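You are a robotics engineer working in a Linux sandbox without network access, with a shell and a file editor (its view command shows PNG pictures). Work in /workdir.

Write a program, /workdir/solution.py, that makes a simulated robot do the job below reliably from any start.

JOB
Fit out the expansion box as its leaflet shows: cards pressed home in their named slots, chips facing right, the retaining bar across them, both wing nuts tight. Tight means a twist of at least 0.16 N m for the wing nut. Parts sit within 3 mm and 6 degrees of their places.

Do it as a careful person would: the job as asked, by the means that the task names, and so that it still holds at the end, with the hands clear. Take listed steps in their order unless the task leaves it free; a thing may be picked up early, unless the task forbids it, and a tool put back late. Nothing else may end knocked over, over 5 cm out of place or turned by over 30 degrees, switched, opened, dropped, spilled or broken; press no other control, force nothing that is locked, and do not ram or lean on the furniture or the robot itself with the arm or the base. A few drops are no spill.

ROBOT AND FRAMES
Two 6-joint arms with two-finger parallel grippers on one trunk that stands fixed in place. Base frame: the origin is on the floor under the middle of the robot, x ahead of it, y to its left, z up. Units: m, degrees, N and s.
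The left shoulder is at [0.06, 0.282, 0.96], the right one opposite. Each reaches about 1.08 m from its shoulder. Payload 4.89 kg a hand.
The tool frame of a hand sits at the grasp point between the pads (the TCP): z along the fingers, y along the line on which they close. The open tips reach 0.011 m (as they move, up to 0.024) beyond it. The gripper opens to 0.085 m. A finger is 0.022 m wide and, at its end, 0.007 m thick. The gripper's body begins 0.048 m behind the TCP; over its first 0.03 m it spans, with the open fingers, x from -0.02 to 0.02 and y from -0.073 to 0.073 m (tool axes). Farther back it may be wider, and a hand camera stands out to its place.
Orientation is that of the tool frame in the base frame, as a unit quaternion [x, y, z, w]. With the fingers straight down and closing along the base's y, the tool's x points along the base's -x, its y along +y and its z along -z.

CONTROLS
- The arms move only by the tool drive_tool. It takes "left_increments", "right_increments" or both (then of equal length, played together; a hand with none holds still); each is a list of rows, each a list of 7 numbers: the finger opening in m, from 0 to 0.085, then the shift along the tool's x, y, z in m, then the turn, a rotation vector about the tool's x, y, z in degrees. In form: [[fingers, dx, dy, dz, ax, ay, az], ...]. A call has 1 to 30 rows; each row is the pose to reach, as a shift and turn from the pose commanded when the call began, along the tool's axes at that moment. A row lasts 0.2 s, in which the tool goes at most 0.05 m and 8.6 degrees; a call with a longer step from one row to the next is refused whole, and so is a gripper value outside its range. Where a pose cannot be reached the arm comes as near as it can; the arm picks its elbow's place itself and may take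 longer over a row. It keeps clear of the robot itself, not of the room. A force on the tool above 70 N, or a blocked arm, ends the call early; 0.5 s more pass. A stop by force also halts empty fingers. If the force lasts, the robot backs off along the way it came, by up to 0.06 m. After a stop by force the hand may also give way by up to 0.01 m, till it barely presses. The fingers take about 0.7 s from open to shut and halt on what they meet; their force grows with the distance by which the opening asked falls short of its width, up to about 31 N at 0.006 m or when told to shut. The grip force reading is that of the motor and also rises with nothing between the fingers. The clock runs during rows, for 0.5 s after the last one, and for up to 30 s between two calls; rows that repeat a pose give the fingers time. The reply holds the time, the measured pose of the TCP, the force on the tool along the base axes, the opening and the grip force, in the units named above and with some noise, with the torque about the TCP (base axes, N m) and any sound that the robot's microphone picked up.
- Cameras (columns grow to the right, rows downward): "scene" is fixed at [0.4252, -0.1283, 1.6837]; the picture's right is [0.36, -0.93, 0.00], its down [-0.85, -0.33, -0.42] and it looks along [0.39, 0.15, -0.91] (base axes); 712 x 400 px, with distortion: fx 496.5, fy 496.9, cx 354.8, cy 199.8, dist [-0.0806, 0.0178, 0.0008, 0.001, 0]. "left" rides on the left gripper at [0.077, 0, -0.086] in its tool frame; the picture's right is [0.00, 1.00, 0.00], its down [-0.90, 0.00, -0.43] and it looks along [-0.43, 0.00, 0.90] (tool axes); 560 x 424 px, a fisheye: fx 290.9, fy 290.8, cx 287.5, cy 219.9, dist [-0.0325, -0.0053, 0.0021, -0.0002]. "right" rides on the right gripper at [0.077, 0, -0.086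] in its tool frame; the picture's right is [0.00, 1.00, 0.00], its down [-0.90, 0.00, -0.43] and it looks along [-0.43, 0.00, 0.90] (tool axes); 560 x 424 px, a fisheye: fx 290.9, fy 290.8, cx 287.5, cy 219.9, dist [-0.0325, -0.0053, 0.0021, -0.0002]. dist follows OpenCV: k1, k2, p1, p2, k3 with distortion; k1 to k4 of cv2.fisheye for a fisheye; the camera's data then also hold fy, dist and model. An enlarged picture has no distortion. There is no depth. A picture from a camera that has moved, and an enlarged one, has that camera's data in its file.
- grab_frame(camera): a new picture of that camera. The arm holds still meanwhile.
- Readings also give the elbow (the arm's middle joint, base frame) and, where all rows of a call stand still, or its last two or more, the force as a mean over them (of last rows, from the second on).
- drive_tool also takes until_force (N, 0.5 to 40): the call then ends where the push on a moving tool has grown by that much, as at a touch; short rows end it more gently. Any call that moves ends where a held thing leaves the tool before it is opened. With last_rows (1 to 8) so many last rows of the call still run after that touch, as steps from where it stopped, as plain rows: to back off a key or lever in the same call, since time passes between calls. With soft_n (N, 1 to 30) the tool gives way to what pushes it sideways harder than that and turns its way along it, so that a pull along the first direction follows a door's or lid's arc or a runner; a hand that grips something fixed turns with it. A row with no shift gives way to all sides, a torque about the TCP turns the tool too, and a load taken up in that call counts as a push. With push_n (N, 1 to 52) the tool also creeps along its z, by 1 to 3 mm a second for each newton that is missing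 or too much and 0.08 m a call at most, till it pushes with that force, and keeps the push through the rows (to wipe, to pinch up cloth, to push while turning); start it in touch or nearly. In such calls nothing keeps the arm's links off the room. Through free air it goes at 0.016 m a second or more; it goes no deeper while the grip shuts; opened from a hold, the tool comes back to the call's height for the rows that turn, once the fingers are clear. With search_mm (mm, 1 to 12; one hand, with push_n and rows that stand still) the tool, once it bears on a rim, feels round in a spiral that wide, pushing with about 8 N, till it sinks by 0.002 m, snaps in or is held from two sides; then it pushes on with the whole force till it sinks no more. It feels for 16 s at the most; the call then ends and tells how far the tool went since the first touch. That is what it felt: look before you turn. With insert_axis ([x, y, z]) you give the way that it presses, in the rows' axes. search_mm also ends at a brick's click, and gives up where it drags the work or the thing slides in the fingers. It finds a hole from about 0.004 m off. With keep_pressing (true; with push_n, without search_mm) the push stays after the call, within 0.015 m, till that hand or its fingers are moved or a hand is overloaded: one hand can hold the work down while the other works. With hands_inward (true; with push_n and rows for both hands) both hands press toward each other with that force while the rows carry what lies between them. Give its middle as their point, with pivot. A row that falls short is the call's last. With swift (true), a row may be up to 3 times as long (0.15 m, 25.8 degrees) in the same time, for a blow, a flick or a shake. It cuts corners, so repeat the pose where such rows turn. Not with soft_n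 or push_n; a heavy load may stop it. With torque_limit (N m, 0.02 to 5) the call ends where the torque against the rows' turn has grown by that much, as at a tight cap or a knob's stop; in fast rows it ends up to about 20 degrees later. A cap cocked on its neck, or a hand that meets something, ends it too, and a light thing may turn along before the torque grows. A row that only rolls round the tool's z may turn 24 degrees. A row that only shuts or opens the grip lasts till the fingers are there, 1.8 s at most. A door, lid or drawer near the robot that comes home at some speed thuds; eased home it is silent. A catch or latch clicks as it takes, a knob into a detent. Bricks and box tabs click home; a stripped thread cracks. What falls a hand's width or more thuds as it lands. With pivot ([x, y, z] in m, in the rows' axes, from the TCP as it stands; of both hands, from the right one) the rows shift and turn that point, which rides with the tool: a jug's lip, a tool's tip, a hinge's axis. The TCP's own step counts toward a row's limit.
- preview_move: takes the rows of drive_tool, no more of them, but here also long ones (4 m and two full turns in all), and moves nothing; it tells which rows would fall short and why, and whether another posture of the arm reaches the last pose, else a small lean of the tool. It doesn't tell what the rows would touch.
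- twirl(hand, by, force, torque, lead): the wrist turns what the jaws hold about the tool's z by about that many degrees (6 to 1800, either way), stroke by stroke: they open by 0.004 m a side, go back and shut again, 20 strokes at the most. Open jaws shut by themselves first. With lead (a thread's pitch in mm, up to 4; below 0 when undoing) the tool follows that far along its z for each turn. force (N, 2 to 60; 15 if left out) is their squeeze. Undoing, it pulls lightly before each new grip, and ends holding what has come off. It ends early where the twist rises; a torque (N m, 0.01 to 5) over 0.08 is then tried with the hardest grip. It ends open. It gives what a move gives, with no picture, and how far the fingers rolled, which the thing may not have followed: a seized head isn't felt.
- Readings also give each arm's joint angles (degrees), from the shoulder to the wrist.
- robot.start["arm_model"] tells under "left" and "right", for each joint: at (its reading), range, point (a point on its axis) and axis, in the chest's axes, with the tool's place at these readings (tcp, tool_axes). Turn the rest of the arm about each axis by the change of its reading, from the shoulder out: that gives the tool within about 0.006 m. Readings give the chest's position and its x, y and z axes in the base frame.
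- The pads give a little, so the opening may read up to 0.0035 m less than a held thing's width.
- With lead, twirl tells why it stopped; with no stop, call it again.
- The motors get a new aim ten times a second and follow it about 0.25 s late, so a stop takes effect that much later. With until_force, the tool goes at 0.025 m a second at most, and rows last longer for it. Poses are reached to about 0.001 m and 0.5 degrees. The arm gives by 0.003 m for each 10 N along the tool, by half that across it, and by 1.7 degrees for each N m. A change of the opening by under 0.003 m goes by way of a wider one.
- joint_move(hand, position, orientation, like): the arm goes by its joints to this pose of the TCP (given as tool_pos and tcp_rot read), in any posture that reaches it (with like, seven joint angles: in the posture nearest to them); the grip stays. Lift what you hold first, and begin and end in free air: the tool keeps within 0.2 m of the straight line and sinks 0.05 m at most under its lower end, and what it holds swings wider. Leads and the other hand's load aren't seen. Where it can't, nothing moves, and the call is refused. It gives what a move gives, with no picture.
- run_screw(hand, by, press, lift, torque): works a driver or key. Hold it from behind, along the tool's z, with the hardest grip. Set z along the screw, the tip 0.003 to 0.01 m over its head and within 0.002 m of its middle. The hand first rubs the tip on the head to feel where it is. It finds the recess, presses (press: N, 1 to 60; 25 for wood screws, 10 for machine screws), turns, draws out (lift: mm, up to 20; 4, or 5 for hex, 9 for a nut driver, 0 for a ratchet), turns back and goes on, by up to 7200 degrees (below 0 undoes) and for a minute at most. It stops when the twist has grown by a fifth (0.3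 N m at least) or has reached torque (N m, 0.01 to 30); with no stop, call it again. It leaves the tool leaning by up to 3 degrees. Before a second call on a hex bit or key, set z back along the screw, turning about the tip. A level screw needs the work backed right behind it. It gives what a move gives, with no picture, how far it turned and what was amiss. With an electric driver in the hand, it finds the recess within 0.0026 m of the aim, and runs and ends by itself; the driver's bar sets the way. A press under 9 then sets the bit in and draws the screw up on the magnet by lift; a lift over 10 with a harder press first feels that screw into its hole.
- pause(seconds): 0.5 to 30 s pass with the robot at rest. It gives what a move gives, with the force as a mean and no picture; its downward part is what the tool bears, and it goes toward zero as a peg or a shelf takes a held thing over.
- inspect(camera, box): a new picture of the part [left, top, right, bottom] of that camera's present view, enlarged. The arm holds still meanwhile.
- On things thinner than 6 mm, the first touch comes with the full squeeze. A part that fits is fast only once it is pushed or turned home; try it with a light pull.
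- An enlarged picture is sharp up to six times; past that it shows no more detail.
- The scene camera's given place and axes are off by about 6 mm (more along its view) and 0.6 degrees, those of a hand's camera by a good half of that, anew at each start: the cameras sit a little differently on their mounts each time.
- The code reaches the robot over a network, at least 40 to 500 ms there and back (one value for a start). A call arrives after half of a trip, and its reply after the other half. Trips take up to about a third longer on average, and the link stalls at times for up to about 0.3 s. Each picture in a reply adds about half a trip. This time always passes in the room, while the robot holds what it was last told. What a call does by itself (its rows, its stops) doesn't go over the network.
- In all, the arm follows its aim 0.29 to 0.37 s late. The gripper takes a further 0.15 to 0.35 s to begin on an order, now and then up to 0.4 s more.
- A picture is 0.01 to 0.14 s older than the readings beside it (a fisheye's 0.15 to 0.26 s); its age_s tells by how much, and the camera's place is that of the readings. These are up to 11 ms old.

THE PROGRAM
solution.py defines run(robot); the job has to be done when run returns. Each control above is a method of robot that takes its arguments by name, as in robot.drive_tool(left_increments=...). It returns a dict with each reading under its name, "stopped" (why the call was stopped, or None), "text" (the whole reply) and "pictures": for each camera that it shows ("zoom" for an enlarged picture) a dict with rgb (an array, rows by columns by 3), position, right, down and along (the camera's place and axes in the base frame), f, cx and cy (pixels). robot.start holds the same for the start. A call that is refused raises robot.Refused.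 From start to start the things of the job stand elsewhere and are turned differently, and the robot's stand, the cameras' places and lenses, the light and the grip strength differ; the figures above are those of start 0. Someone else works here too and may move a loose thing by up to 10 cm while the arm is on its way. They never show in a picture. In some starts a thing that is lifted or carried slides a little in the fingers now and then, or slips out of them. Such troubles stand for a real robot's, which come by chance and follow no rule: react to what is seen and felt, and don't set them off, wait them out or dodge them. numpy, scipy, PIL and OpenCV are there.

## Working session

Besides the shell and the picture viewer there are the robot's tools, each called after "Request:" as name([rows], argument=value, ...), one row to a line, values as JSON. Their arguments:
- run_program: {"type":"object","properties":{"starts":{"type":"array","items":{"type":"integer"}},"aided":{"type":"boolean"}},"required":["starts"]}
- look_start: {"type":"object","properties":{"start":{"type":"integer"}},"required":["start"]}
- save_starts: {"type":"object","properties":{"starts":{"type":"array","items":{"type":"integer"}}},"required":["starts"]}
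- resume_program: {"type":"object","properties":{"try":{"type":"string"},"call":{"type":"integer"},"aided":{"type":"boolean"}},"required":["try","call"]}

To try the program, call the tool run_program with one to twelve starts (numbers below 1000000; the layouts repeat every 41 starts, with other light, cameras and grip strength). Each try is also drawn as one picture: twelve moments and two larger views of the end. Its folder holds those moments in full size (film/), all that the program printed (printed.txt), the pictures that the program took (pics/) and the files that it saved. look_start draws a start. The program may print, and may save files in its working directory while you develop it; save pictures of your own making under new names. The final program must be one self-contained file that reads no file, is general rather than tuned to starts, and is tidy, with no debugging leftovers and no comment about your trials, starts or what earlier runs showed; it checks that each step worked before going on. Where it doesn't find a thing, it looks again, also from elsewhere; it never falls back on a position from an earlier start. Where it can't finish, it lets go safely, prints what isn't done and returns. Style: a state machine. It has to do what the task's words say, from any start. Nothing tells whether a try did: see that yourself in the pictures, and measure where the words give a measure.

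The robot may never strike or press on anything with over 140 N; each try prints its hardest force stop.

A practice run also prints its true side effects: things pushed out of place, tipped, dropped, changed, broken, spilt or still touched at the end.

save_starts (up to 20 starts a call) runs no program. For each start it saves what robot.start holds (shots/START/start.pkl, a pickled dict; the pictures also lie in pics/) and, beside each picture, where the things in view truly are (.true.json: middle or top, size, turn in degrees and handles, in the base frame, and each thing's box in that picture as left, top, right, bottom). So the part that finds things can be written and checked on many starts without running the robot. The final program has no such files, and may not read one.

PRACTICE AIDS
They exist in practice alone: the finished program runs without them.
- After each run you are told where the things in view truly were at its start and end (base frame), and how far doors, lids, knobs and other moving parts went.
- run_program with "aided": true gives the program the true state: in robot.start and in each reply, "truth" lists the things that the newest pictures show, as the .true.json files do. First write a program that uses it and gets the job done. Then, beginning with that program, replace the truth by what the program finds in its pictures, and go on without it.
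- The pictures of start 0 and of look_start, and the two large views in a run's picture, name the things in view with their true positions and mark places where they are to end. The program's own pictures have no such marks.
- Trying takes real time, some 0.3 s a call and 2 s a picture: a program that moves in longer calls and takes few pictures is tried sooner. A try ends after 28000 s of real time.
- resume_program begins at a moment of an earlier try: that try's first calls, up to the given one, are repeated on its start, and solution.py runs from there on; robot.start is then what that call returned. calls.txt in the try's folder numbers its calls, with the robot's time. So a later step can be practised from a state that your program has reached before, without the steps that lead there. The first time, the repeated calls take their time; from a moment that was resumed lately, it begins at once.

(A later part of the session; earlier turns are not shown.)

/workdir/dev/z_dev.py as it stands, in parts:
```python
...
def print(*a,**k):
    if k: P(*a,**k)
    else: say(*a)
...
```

View /workdir/dev/ends_060_0.png

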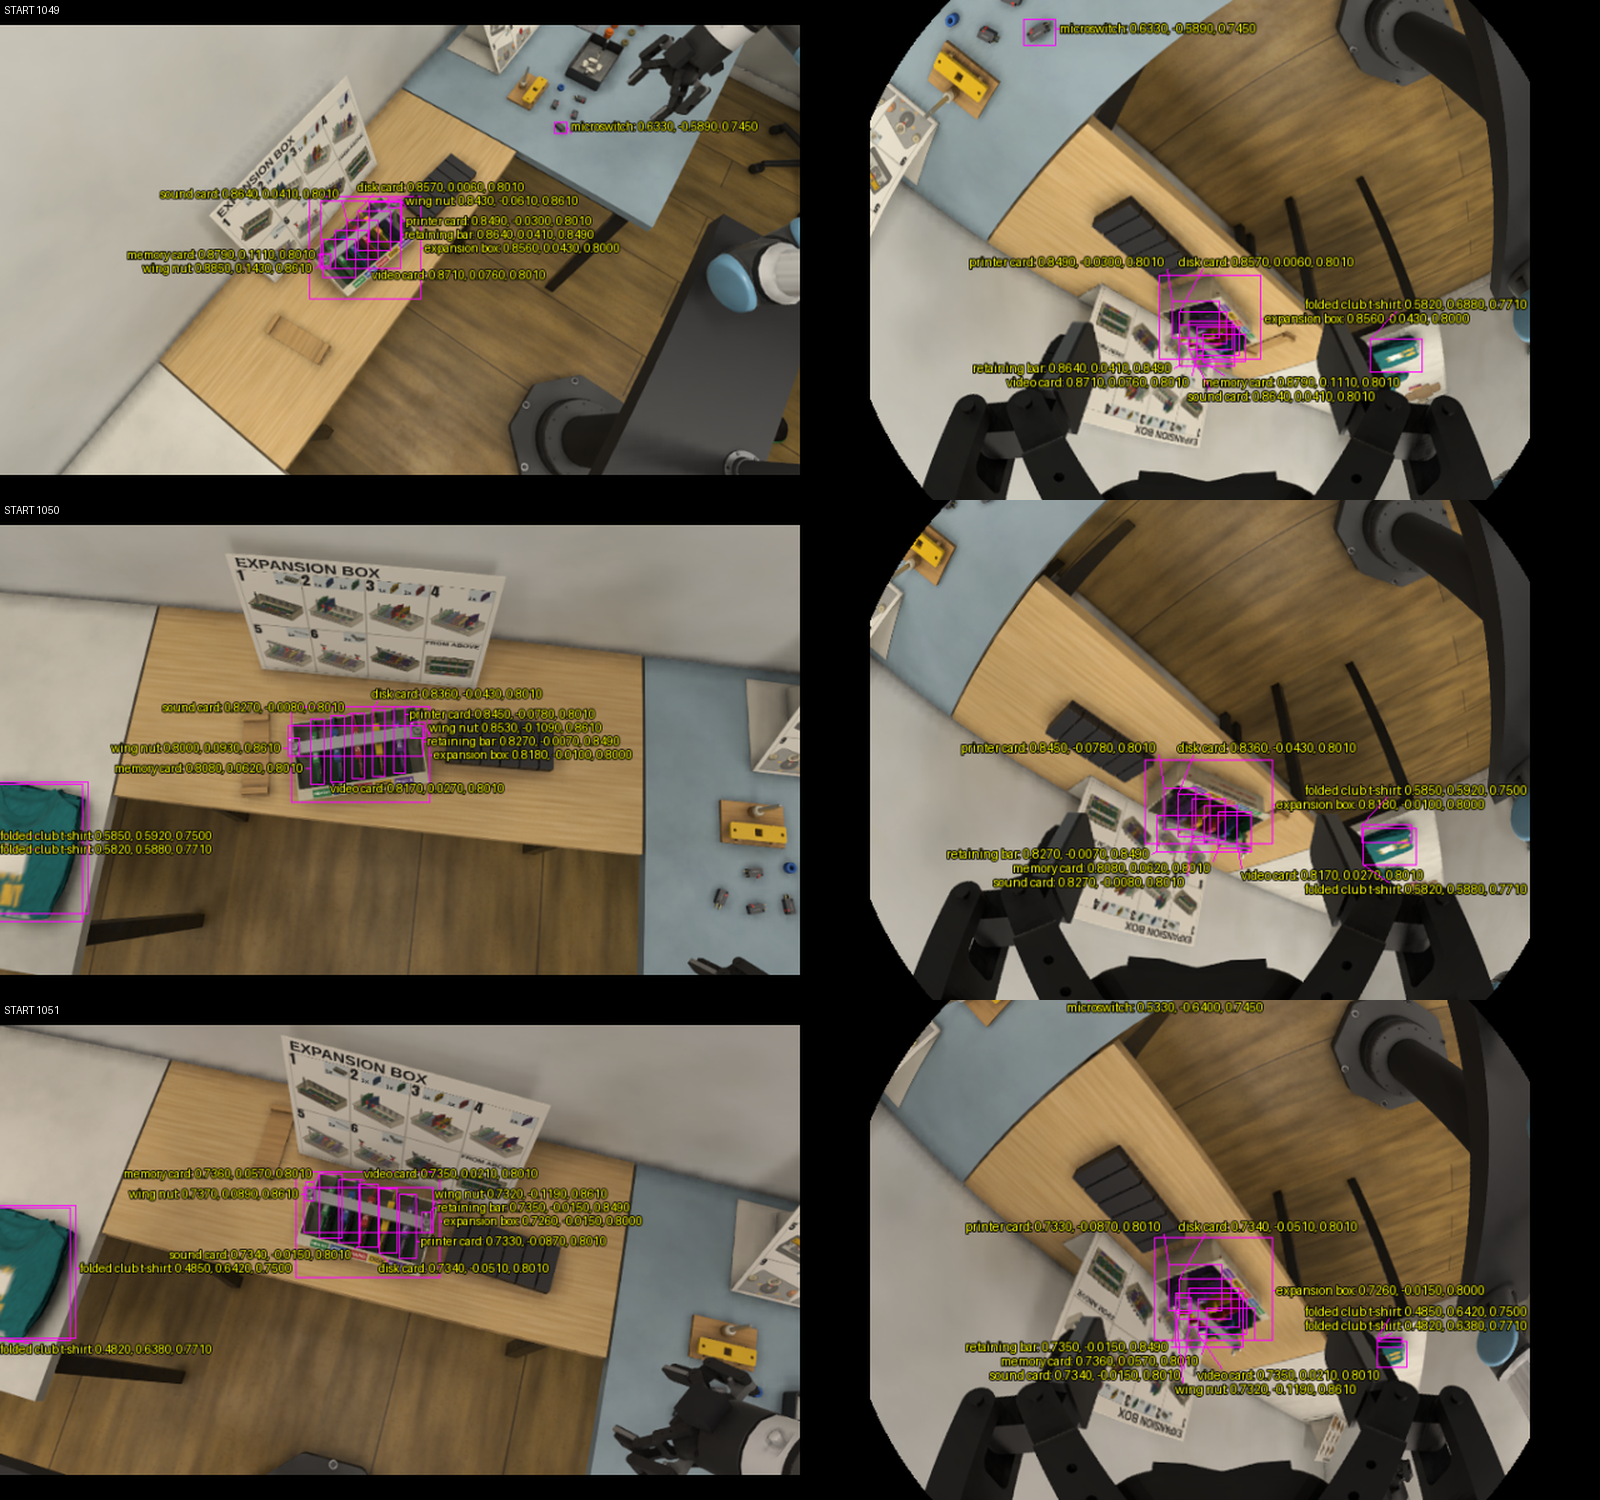

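View /workdir/dev/ends_060_1.png

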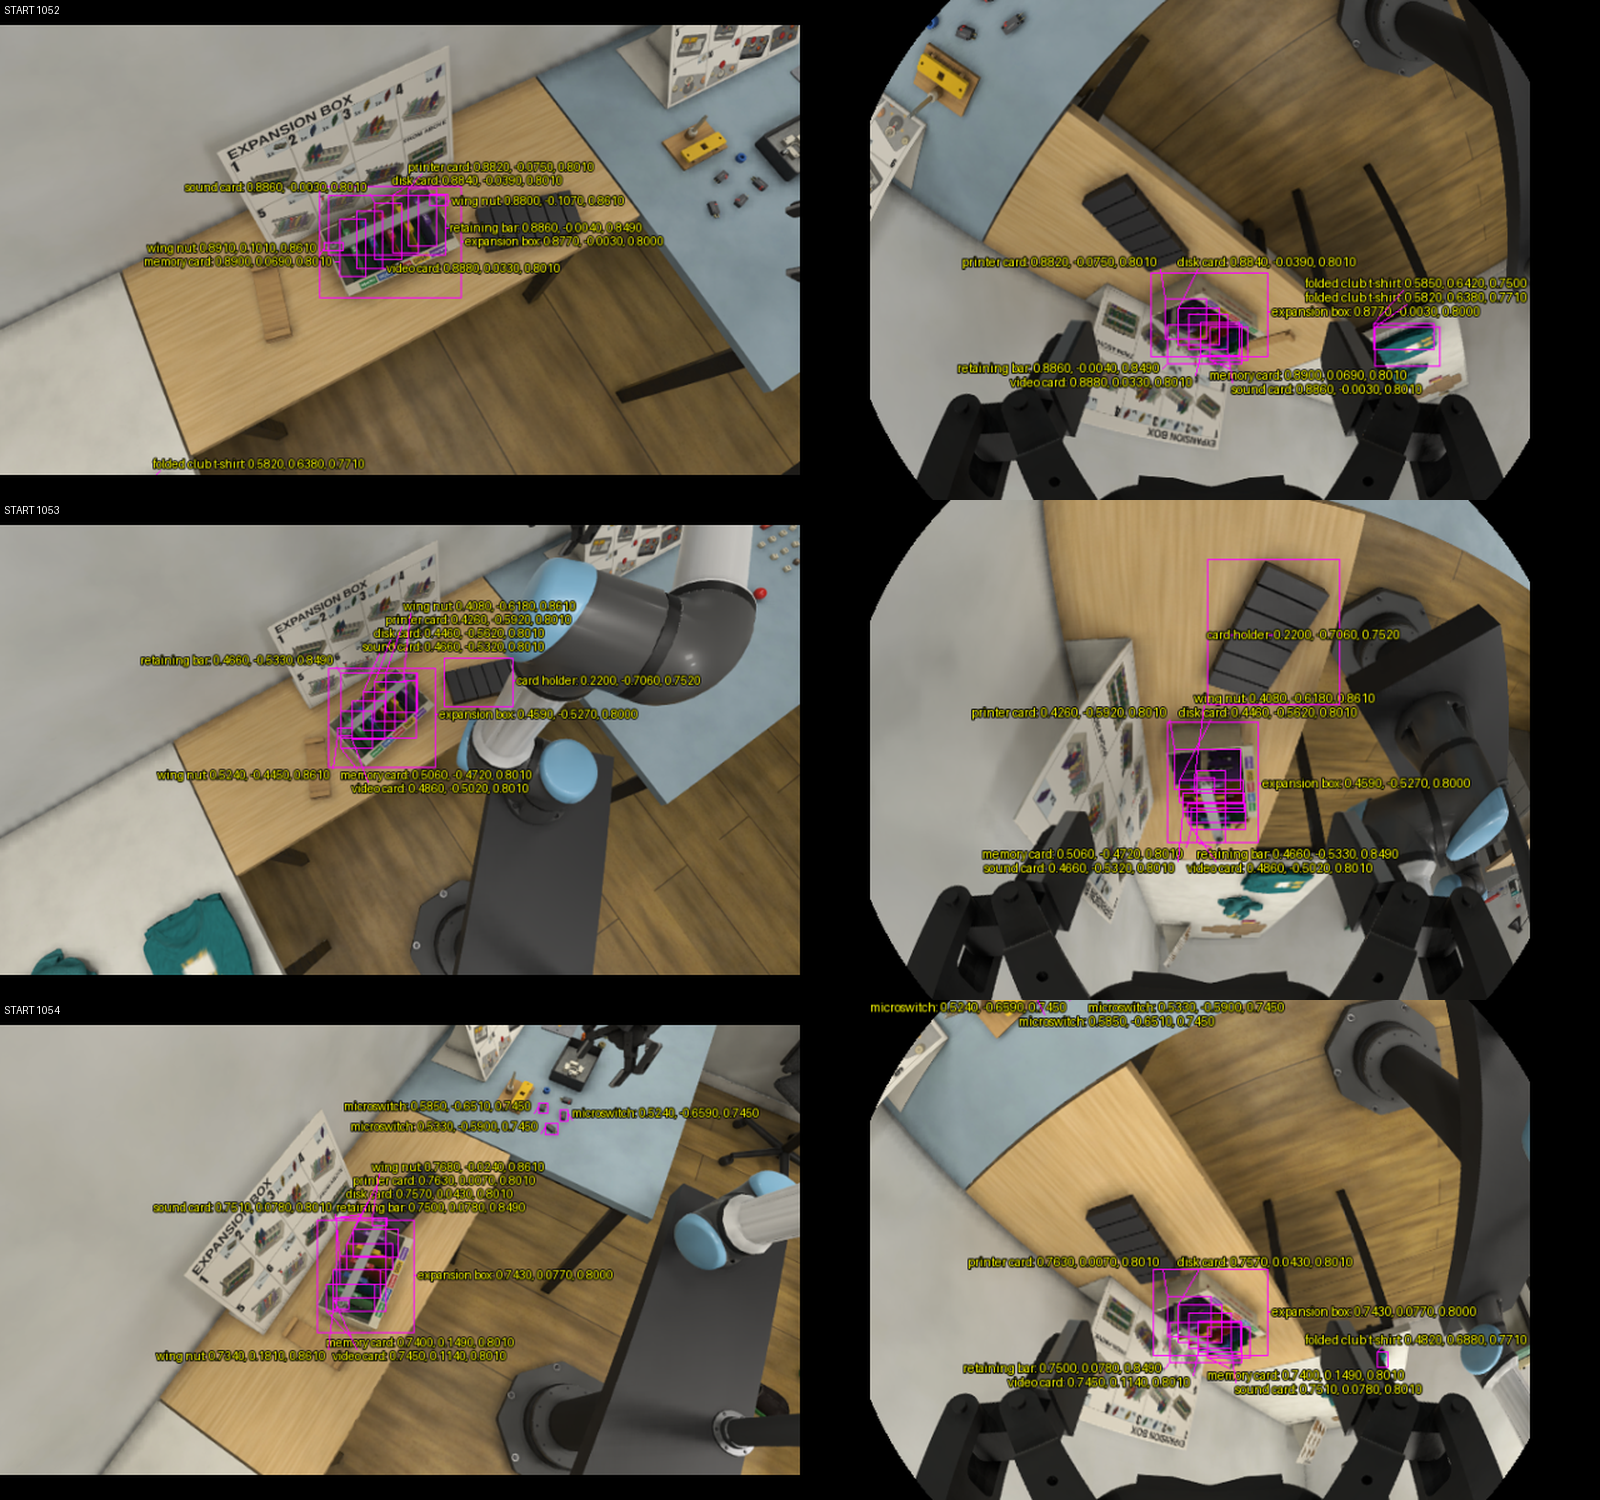

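View /workdir/dev/ends_060_2.png

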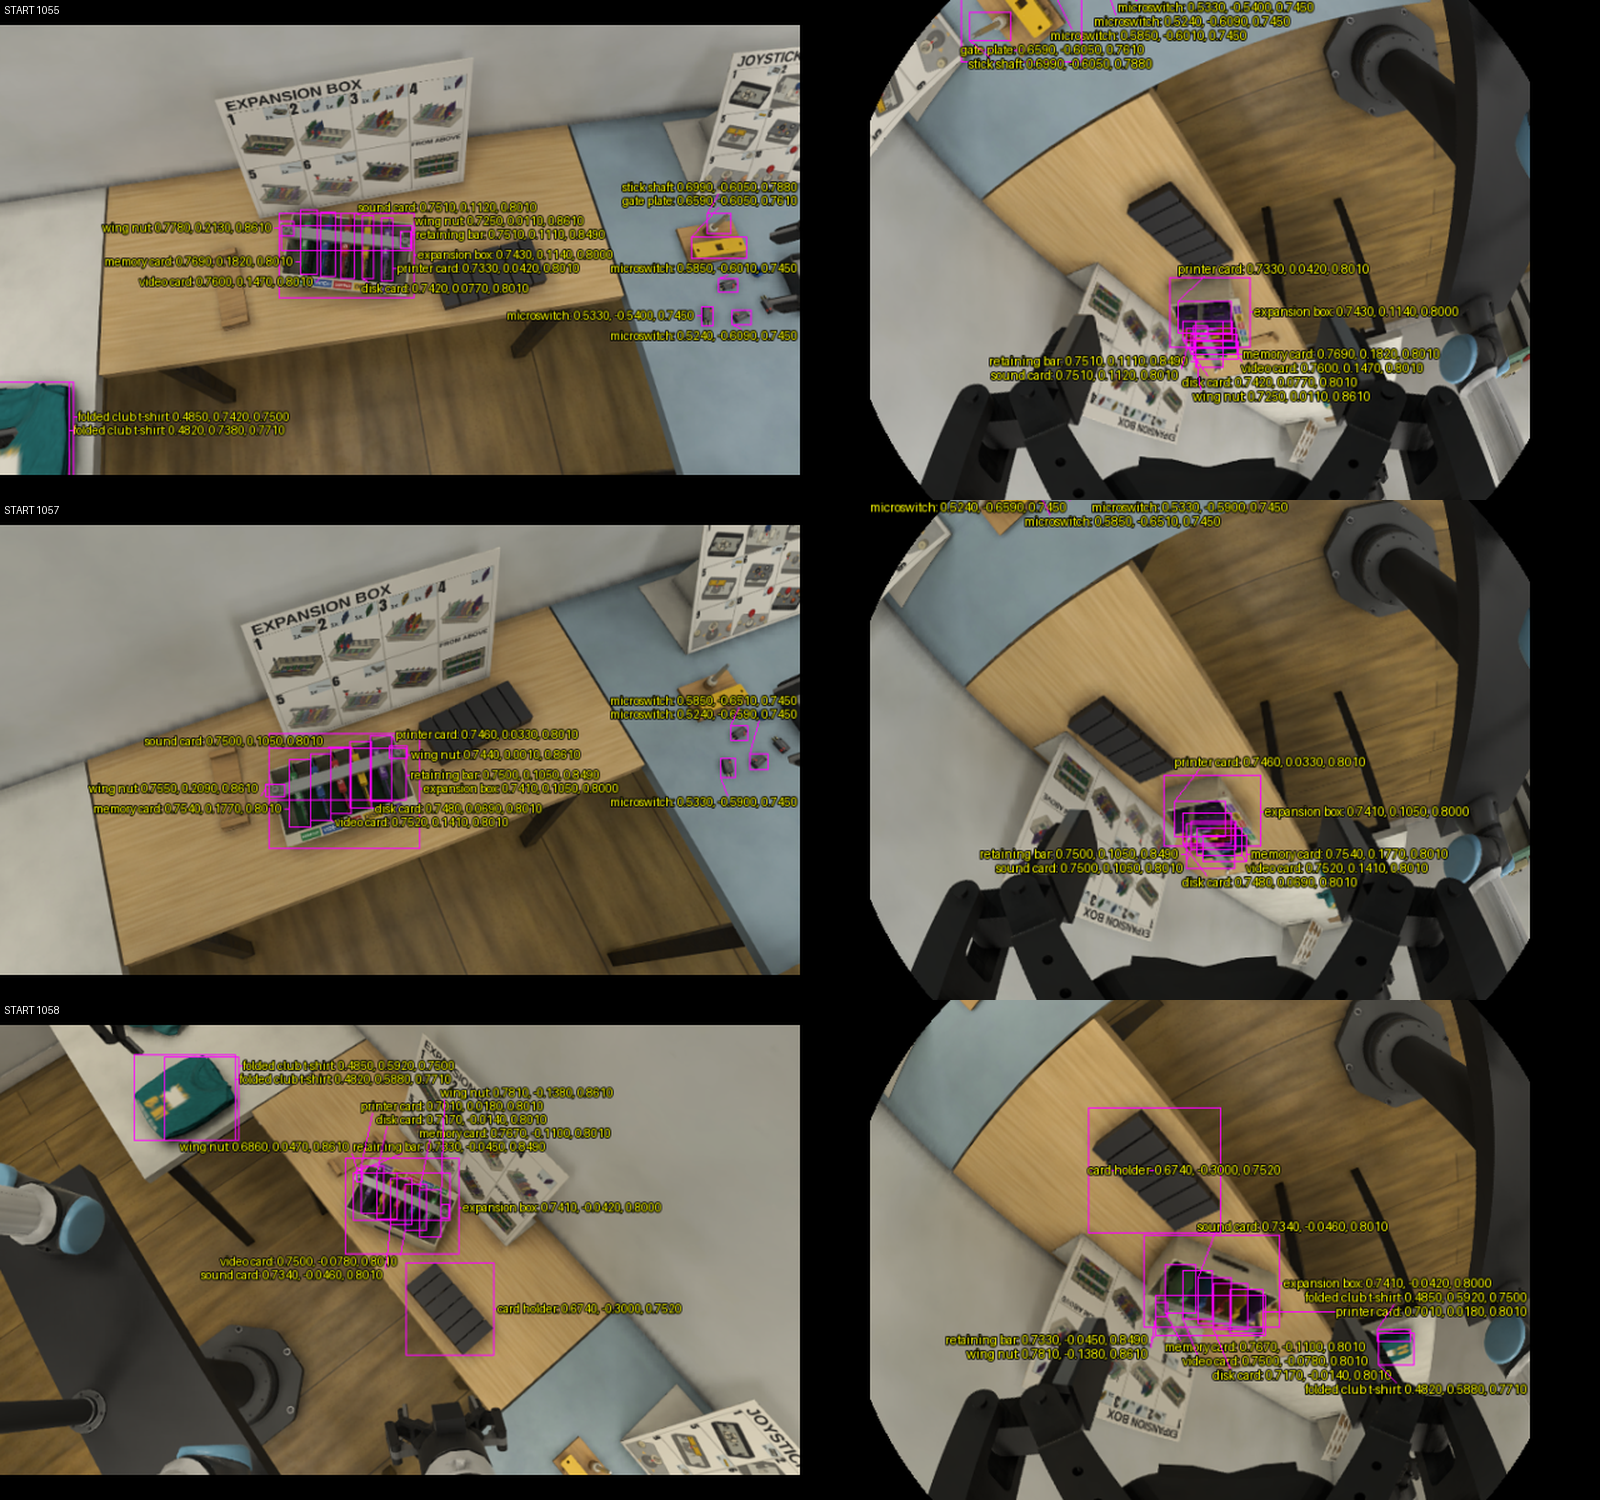

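View /workdir/dev/ends_060_3.png

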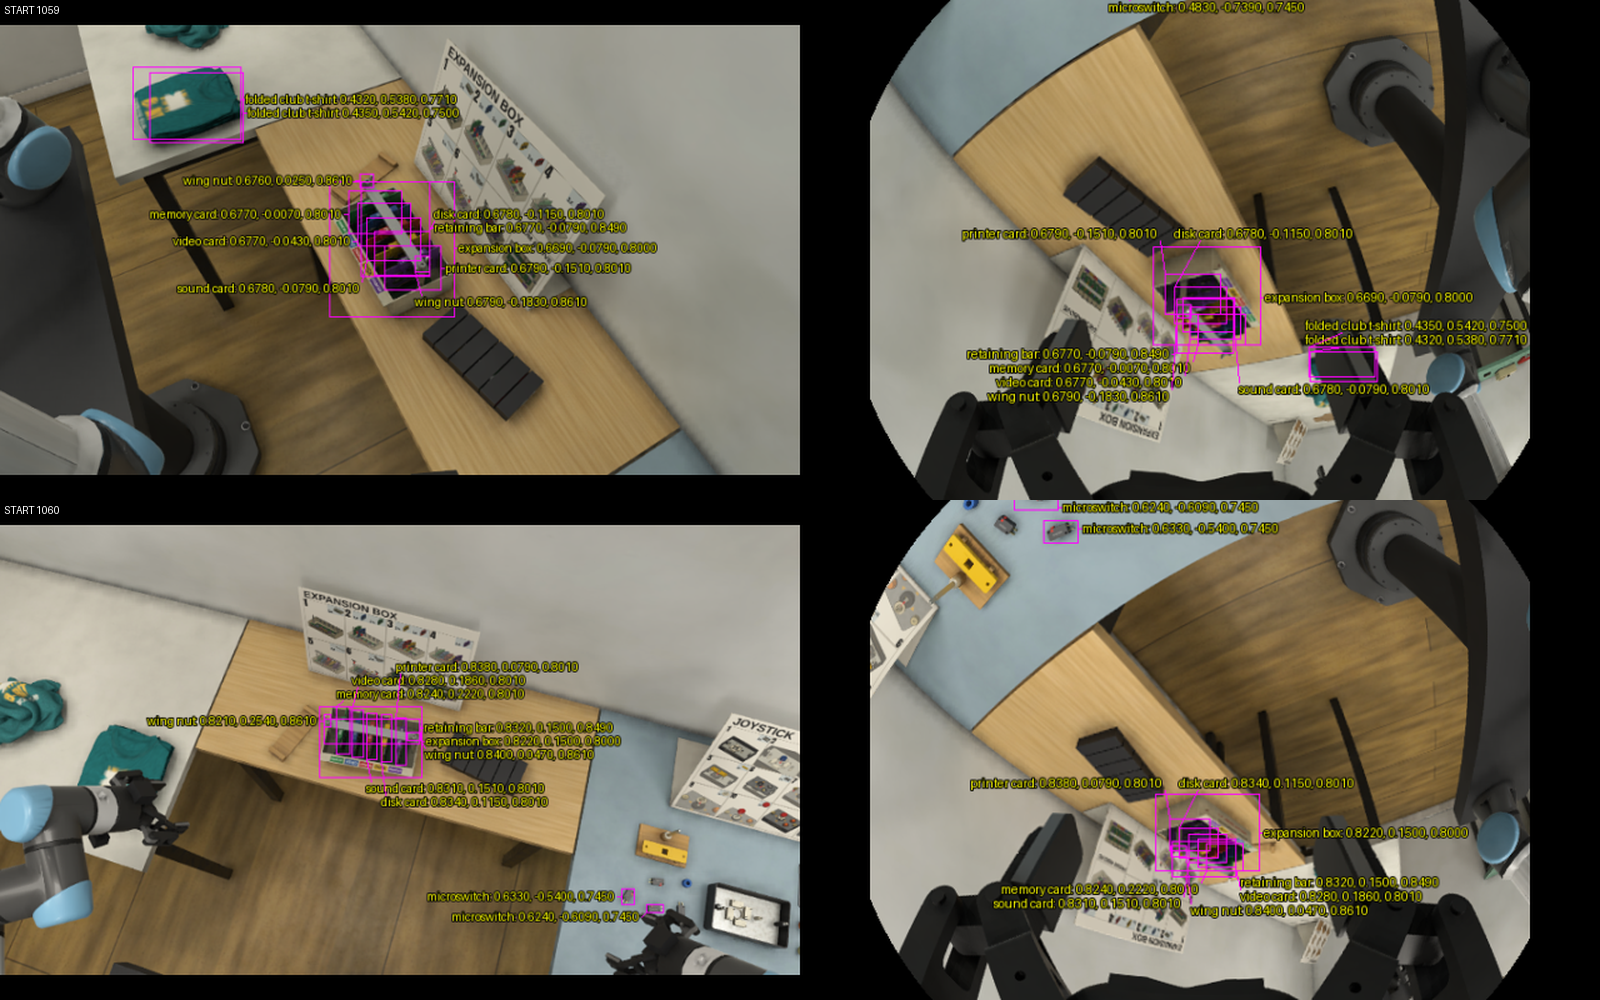

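```bash
cd /workdir; python3 - <<'E'
import numpy as np
# box, bar, memory, video, sound, disk, printer, nut at memory end, nut at printer end (mm)
D={
1049:[(856,43),(864,41),(879,111),(871,76),(864,41),(857,6),(849,-30),(885,143),(843,-61)],
1050:[(818,-10),(827,-7),(808,62),(817,27),(827,-8),(836,-43),(845,-78),(800,93),(853,-109)],
1051:[(726,-15),(735,-15),(736,57),(735,21),(734,-15),(734,-51),(733,-87),(737,89),(732,-119)],
1052:[(877,-3),(886,-4),(890,69),(888,33),(886,-3),(884,-39),(882,-75),(891,101),(880,-107)],
1053:[(459,-527),(466,-533),(506,-472),(486,-502),(466,-532),(446,-562),(426,-592),(524,-445),(408,-618)],
1054:[(743,77),(750,78),(740,149),(745,114),(751,78),(757,43),(763,7),(734,181),(768,-24)],
1055:[(743,114),(751,111),(769,182),(760,147),(751,112),(742,77),(733,42),(778,213),(725,11)],
1056:[(795,143),(787,144),(780,72),(783,108),(787,144),(790,180),(793,216),(777,40),(796,248)],
1057:[(741,105),(750,105),(754,177),(752,141),(750,105),(748,69),(746,33),(755,209),(744,1)],
1058:[(741,-42),(733,-45),(767,-110),(750,-78),(734,-46),(717,-14),(701,18),(781,-138),(686,47)],
1059:[(669,-79),(677,-79),(677,-7),(677,-43),(678,-79),(678,-115),(679,-151),(676,25),(679,-183)],
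1060:[(822,150),(832,150),(824,222),(828,186),(831,151),(834,115),(838,79),(821,254),(840,47)]}
want=np.array([(0,0)]+[(36*(k-2),0) for k in range(5)]+[(-104,0),(104,0)])
for s,p in D.items():
    p=np.array(p,float); x=p[8]-p[7]; x/=np.linalg.norm(x); y=np.array([-x[1],x[0]])
    loc=(p[1:]-p[0]-8.5*y)@np.c_[x,y]
    print(s,f'worst offset {np.linalg.norm(loc-want,axis=1).max():.1f} mm')
E
```

```text
1049 worst offset 1.1 mm
1050 worst offset 1.1 mm
1051 worst offset 0.5 mm
1052 worst offset 0.9 mm
1053 worst offset 1.3 mm
1054 worst offset 1.4 mm
1055 worst offset 0.9 mm
1056 worst offset 0.7 mm
1057 worst offset 0.9 mm
1058 worst offset 1.0 mm
1059 worst offset 0.6 mm
1060 worst offset 1.7 mm
```

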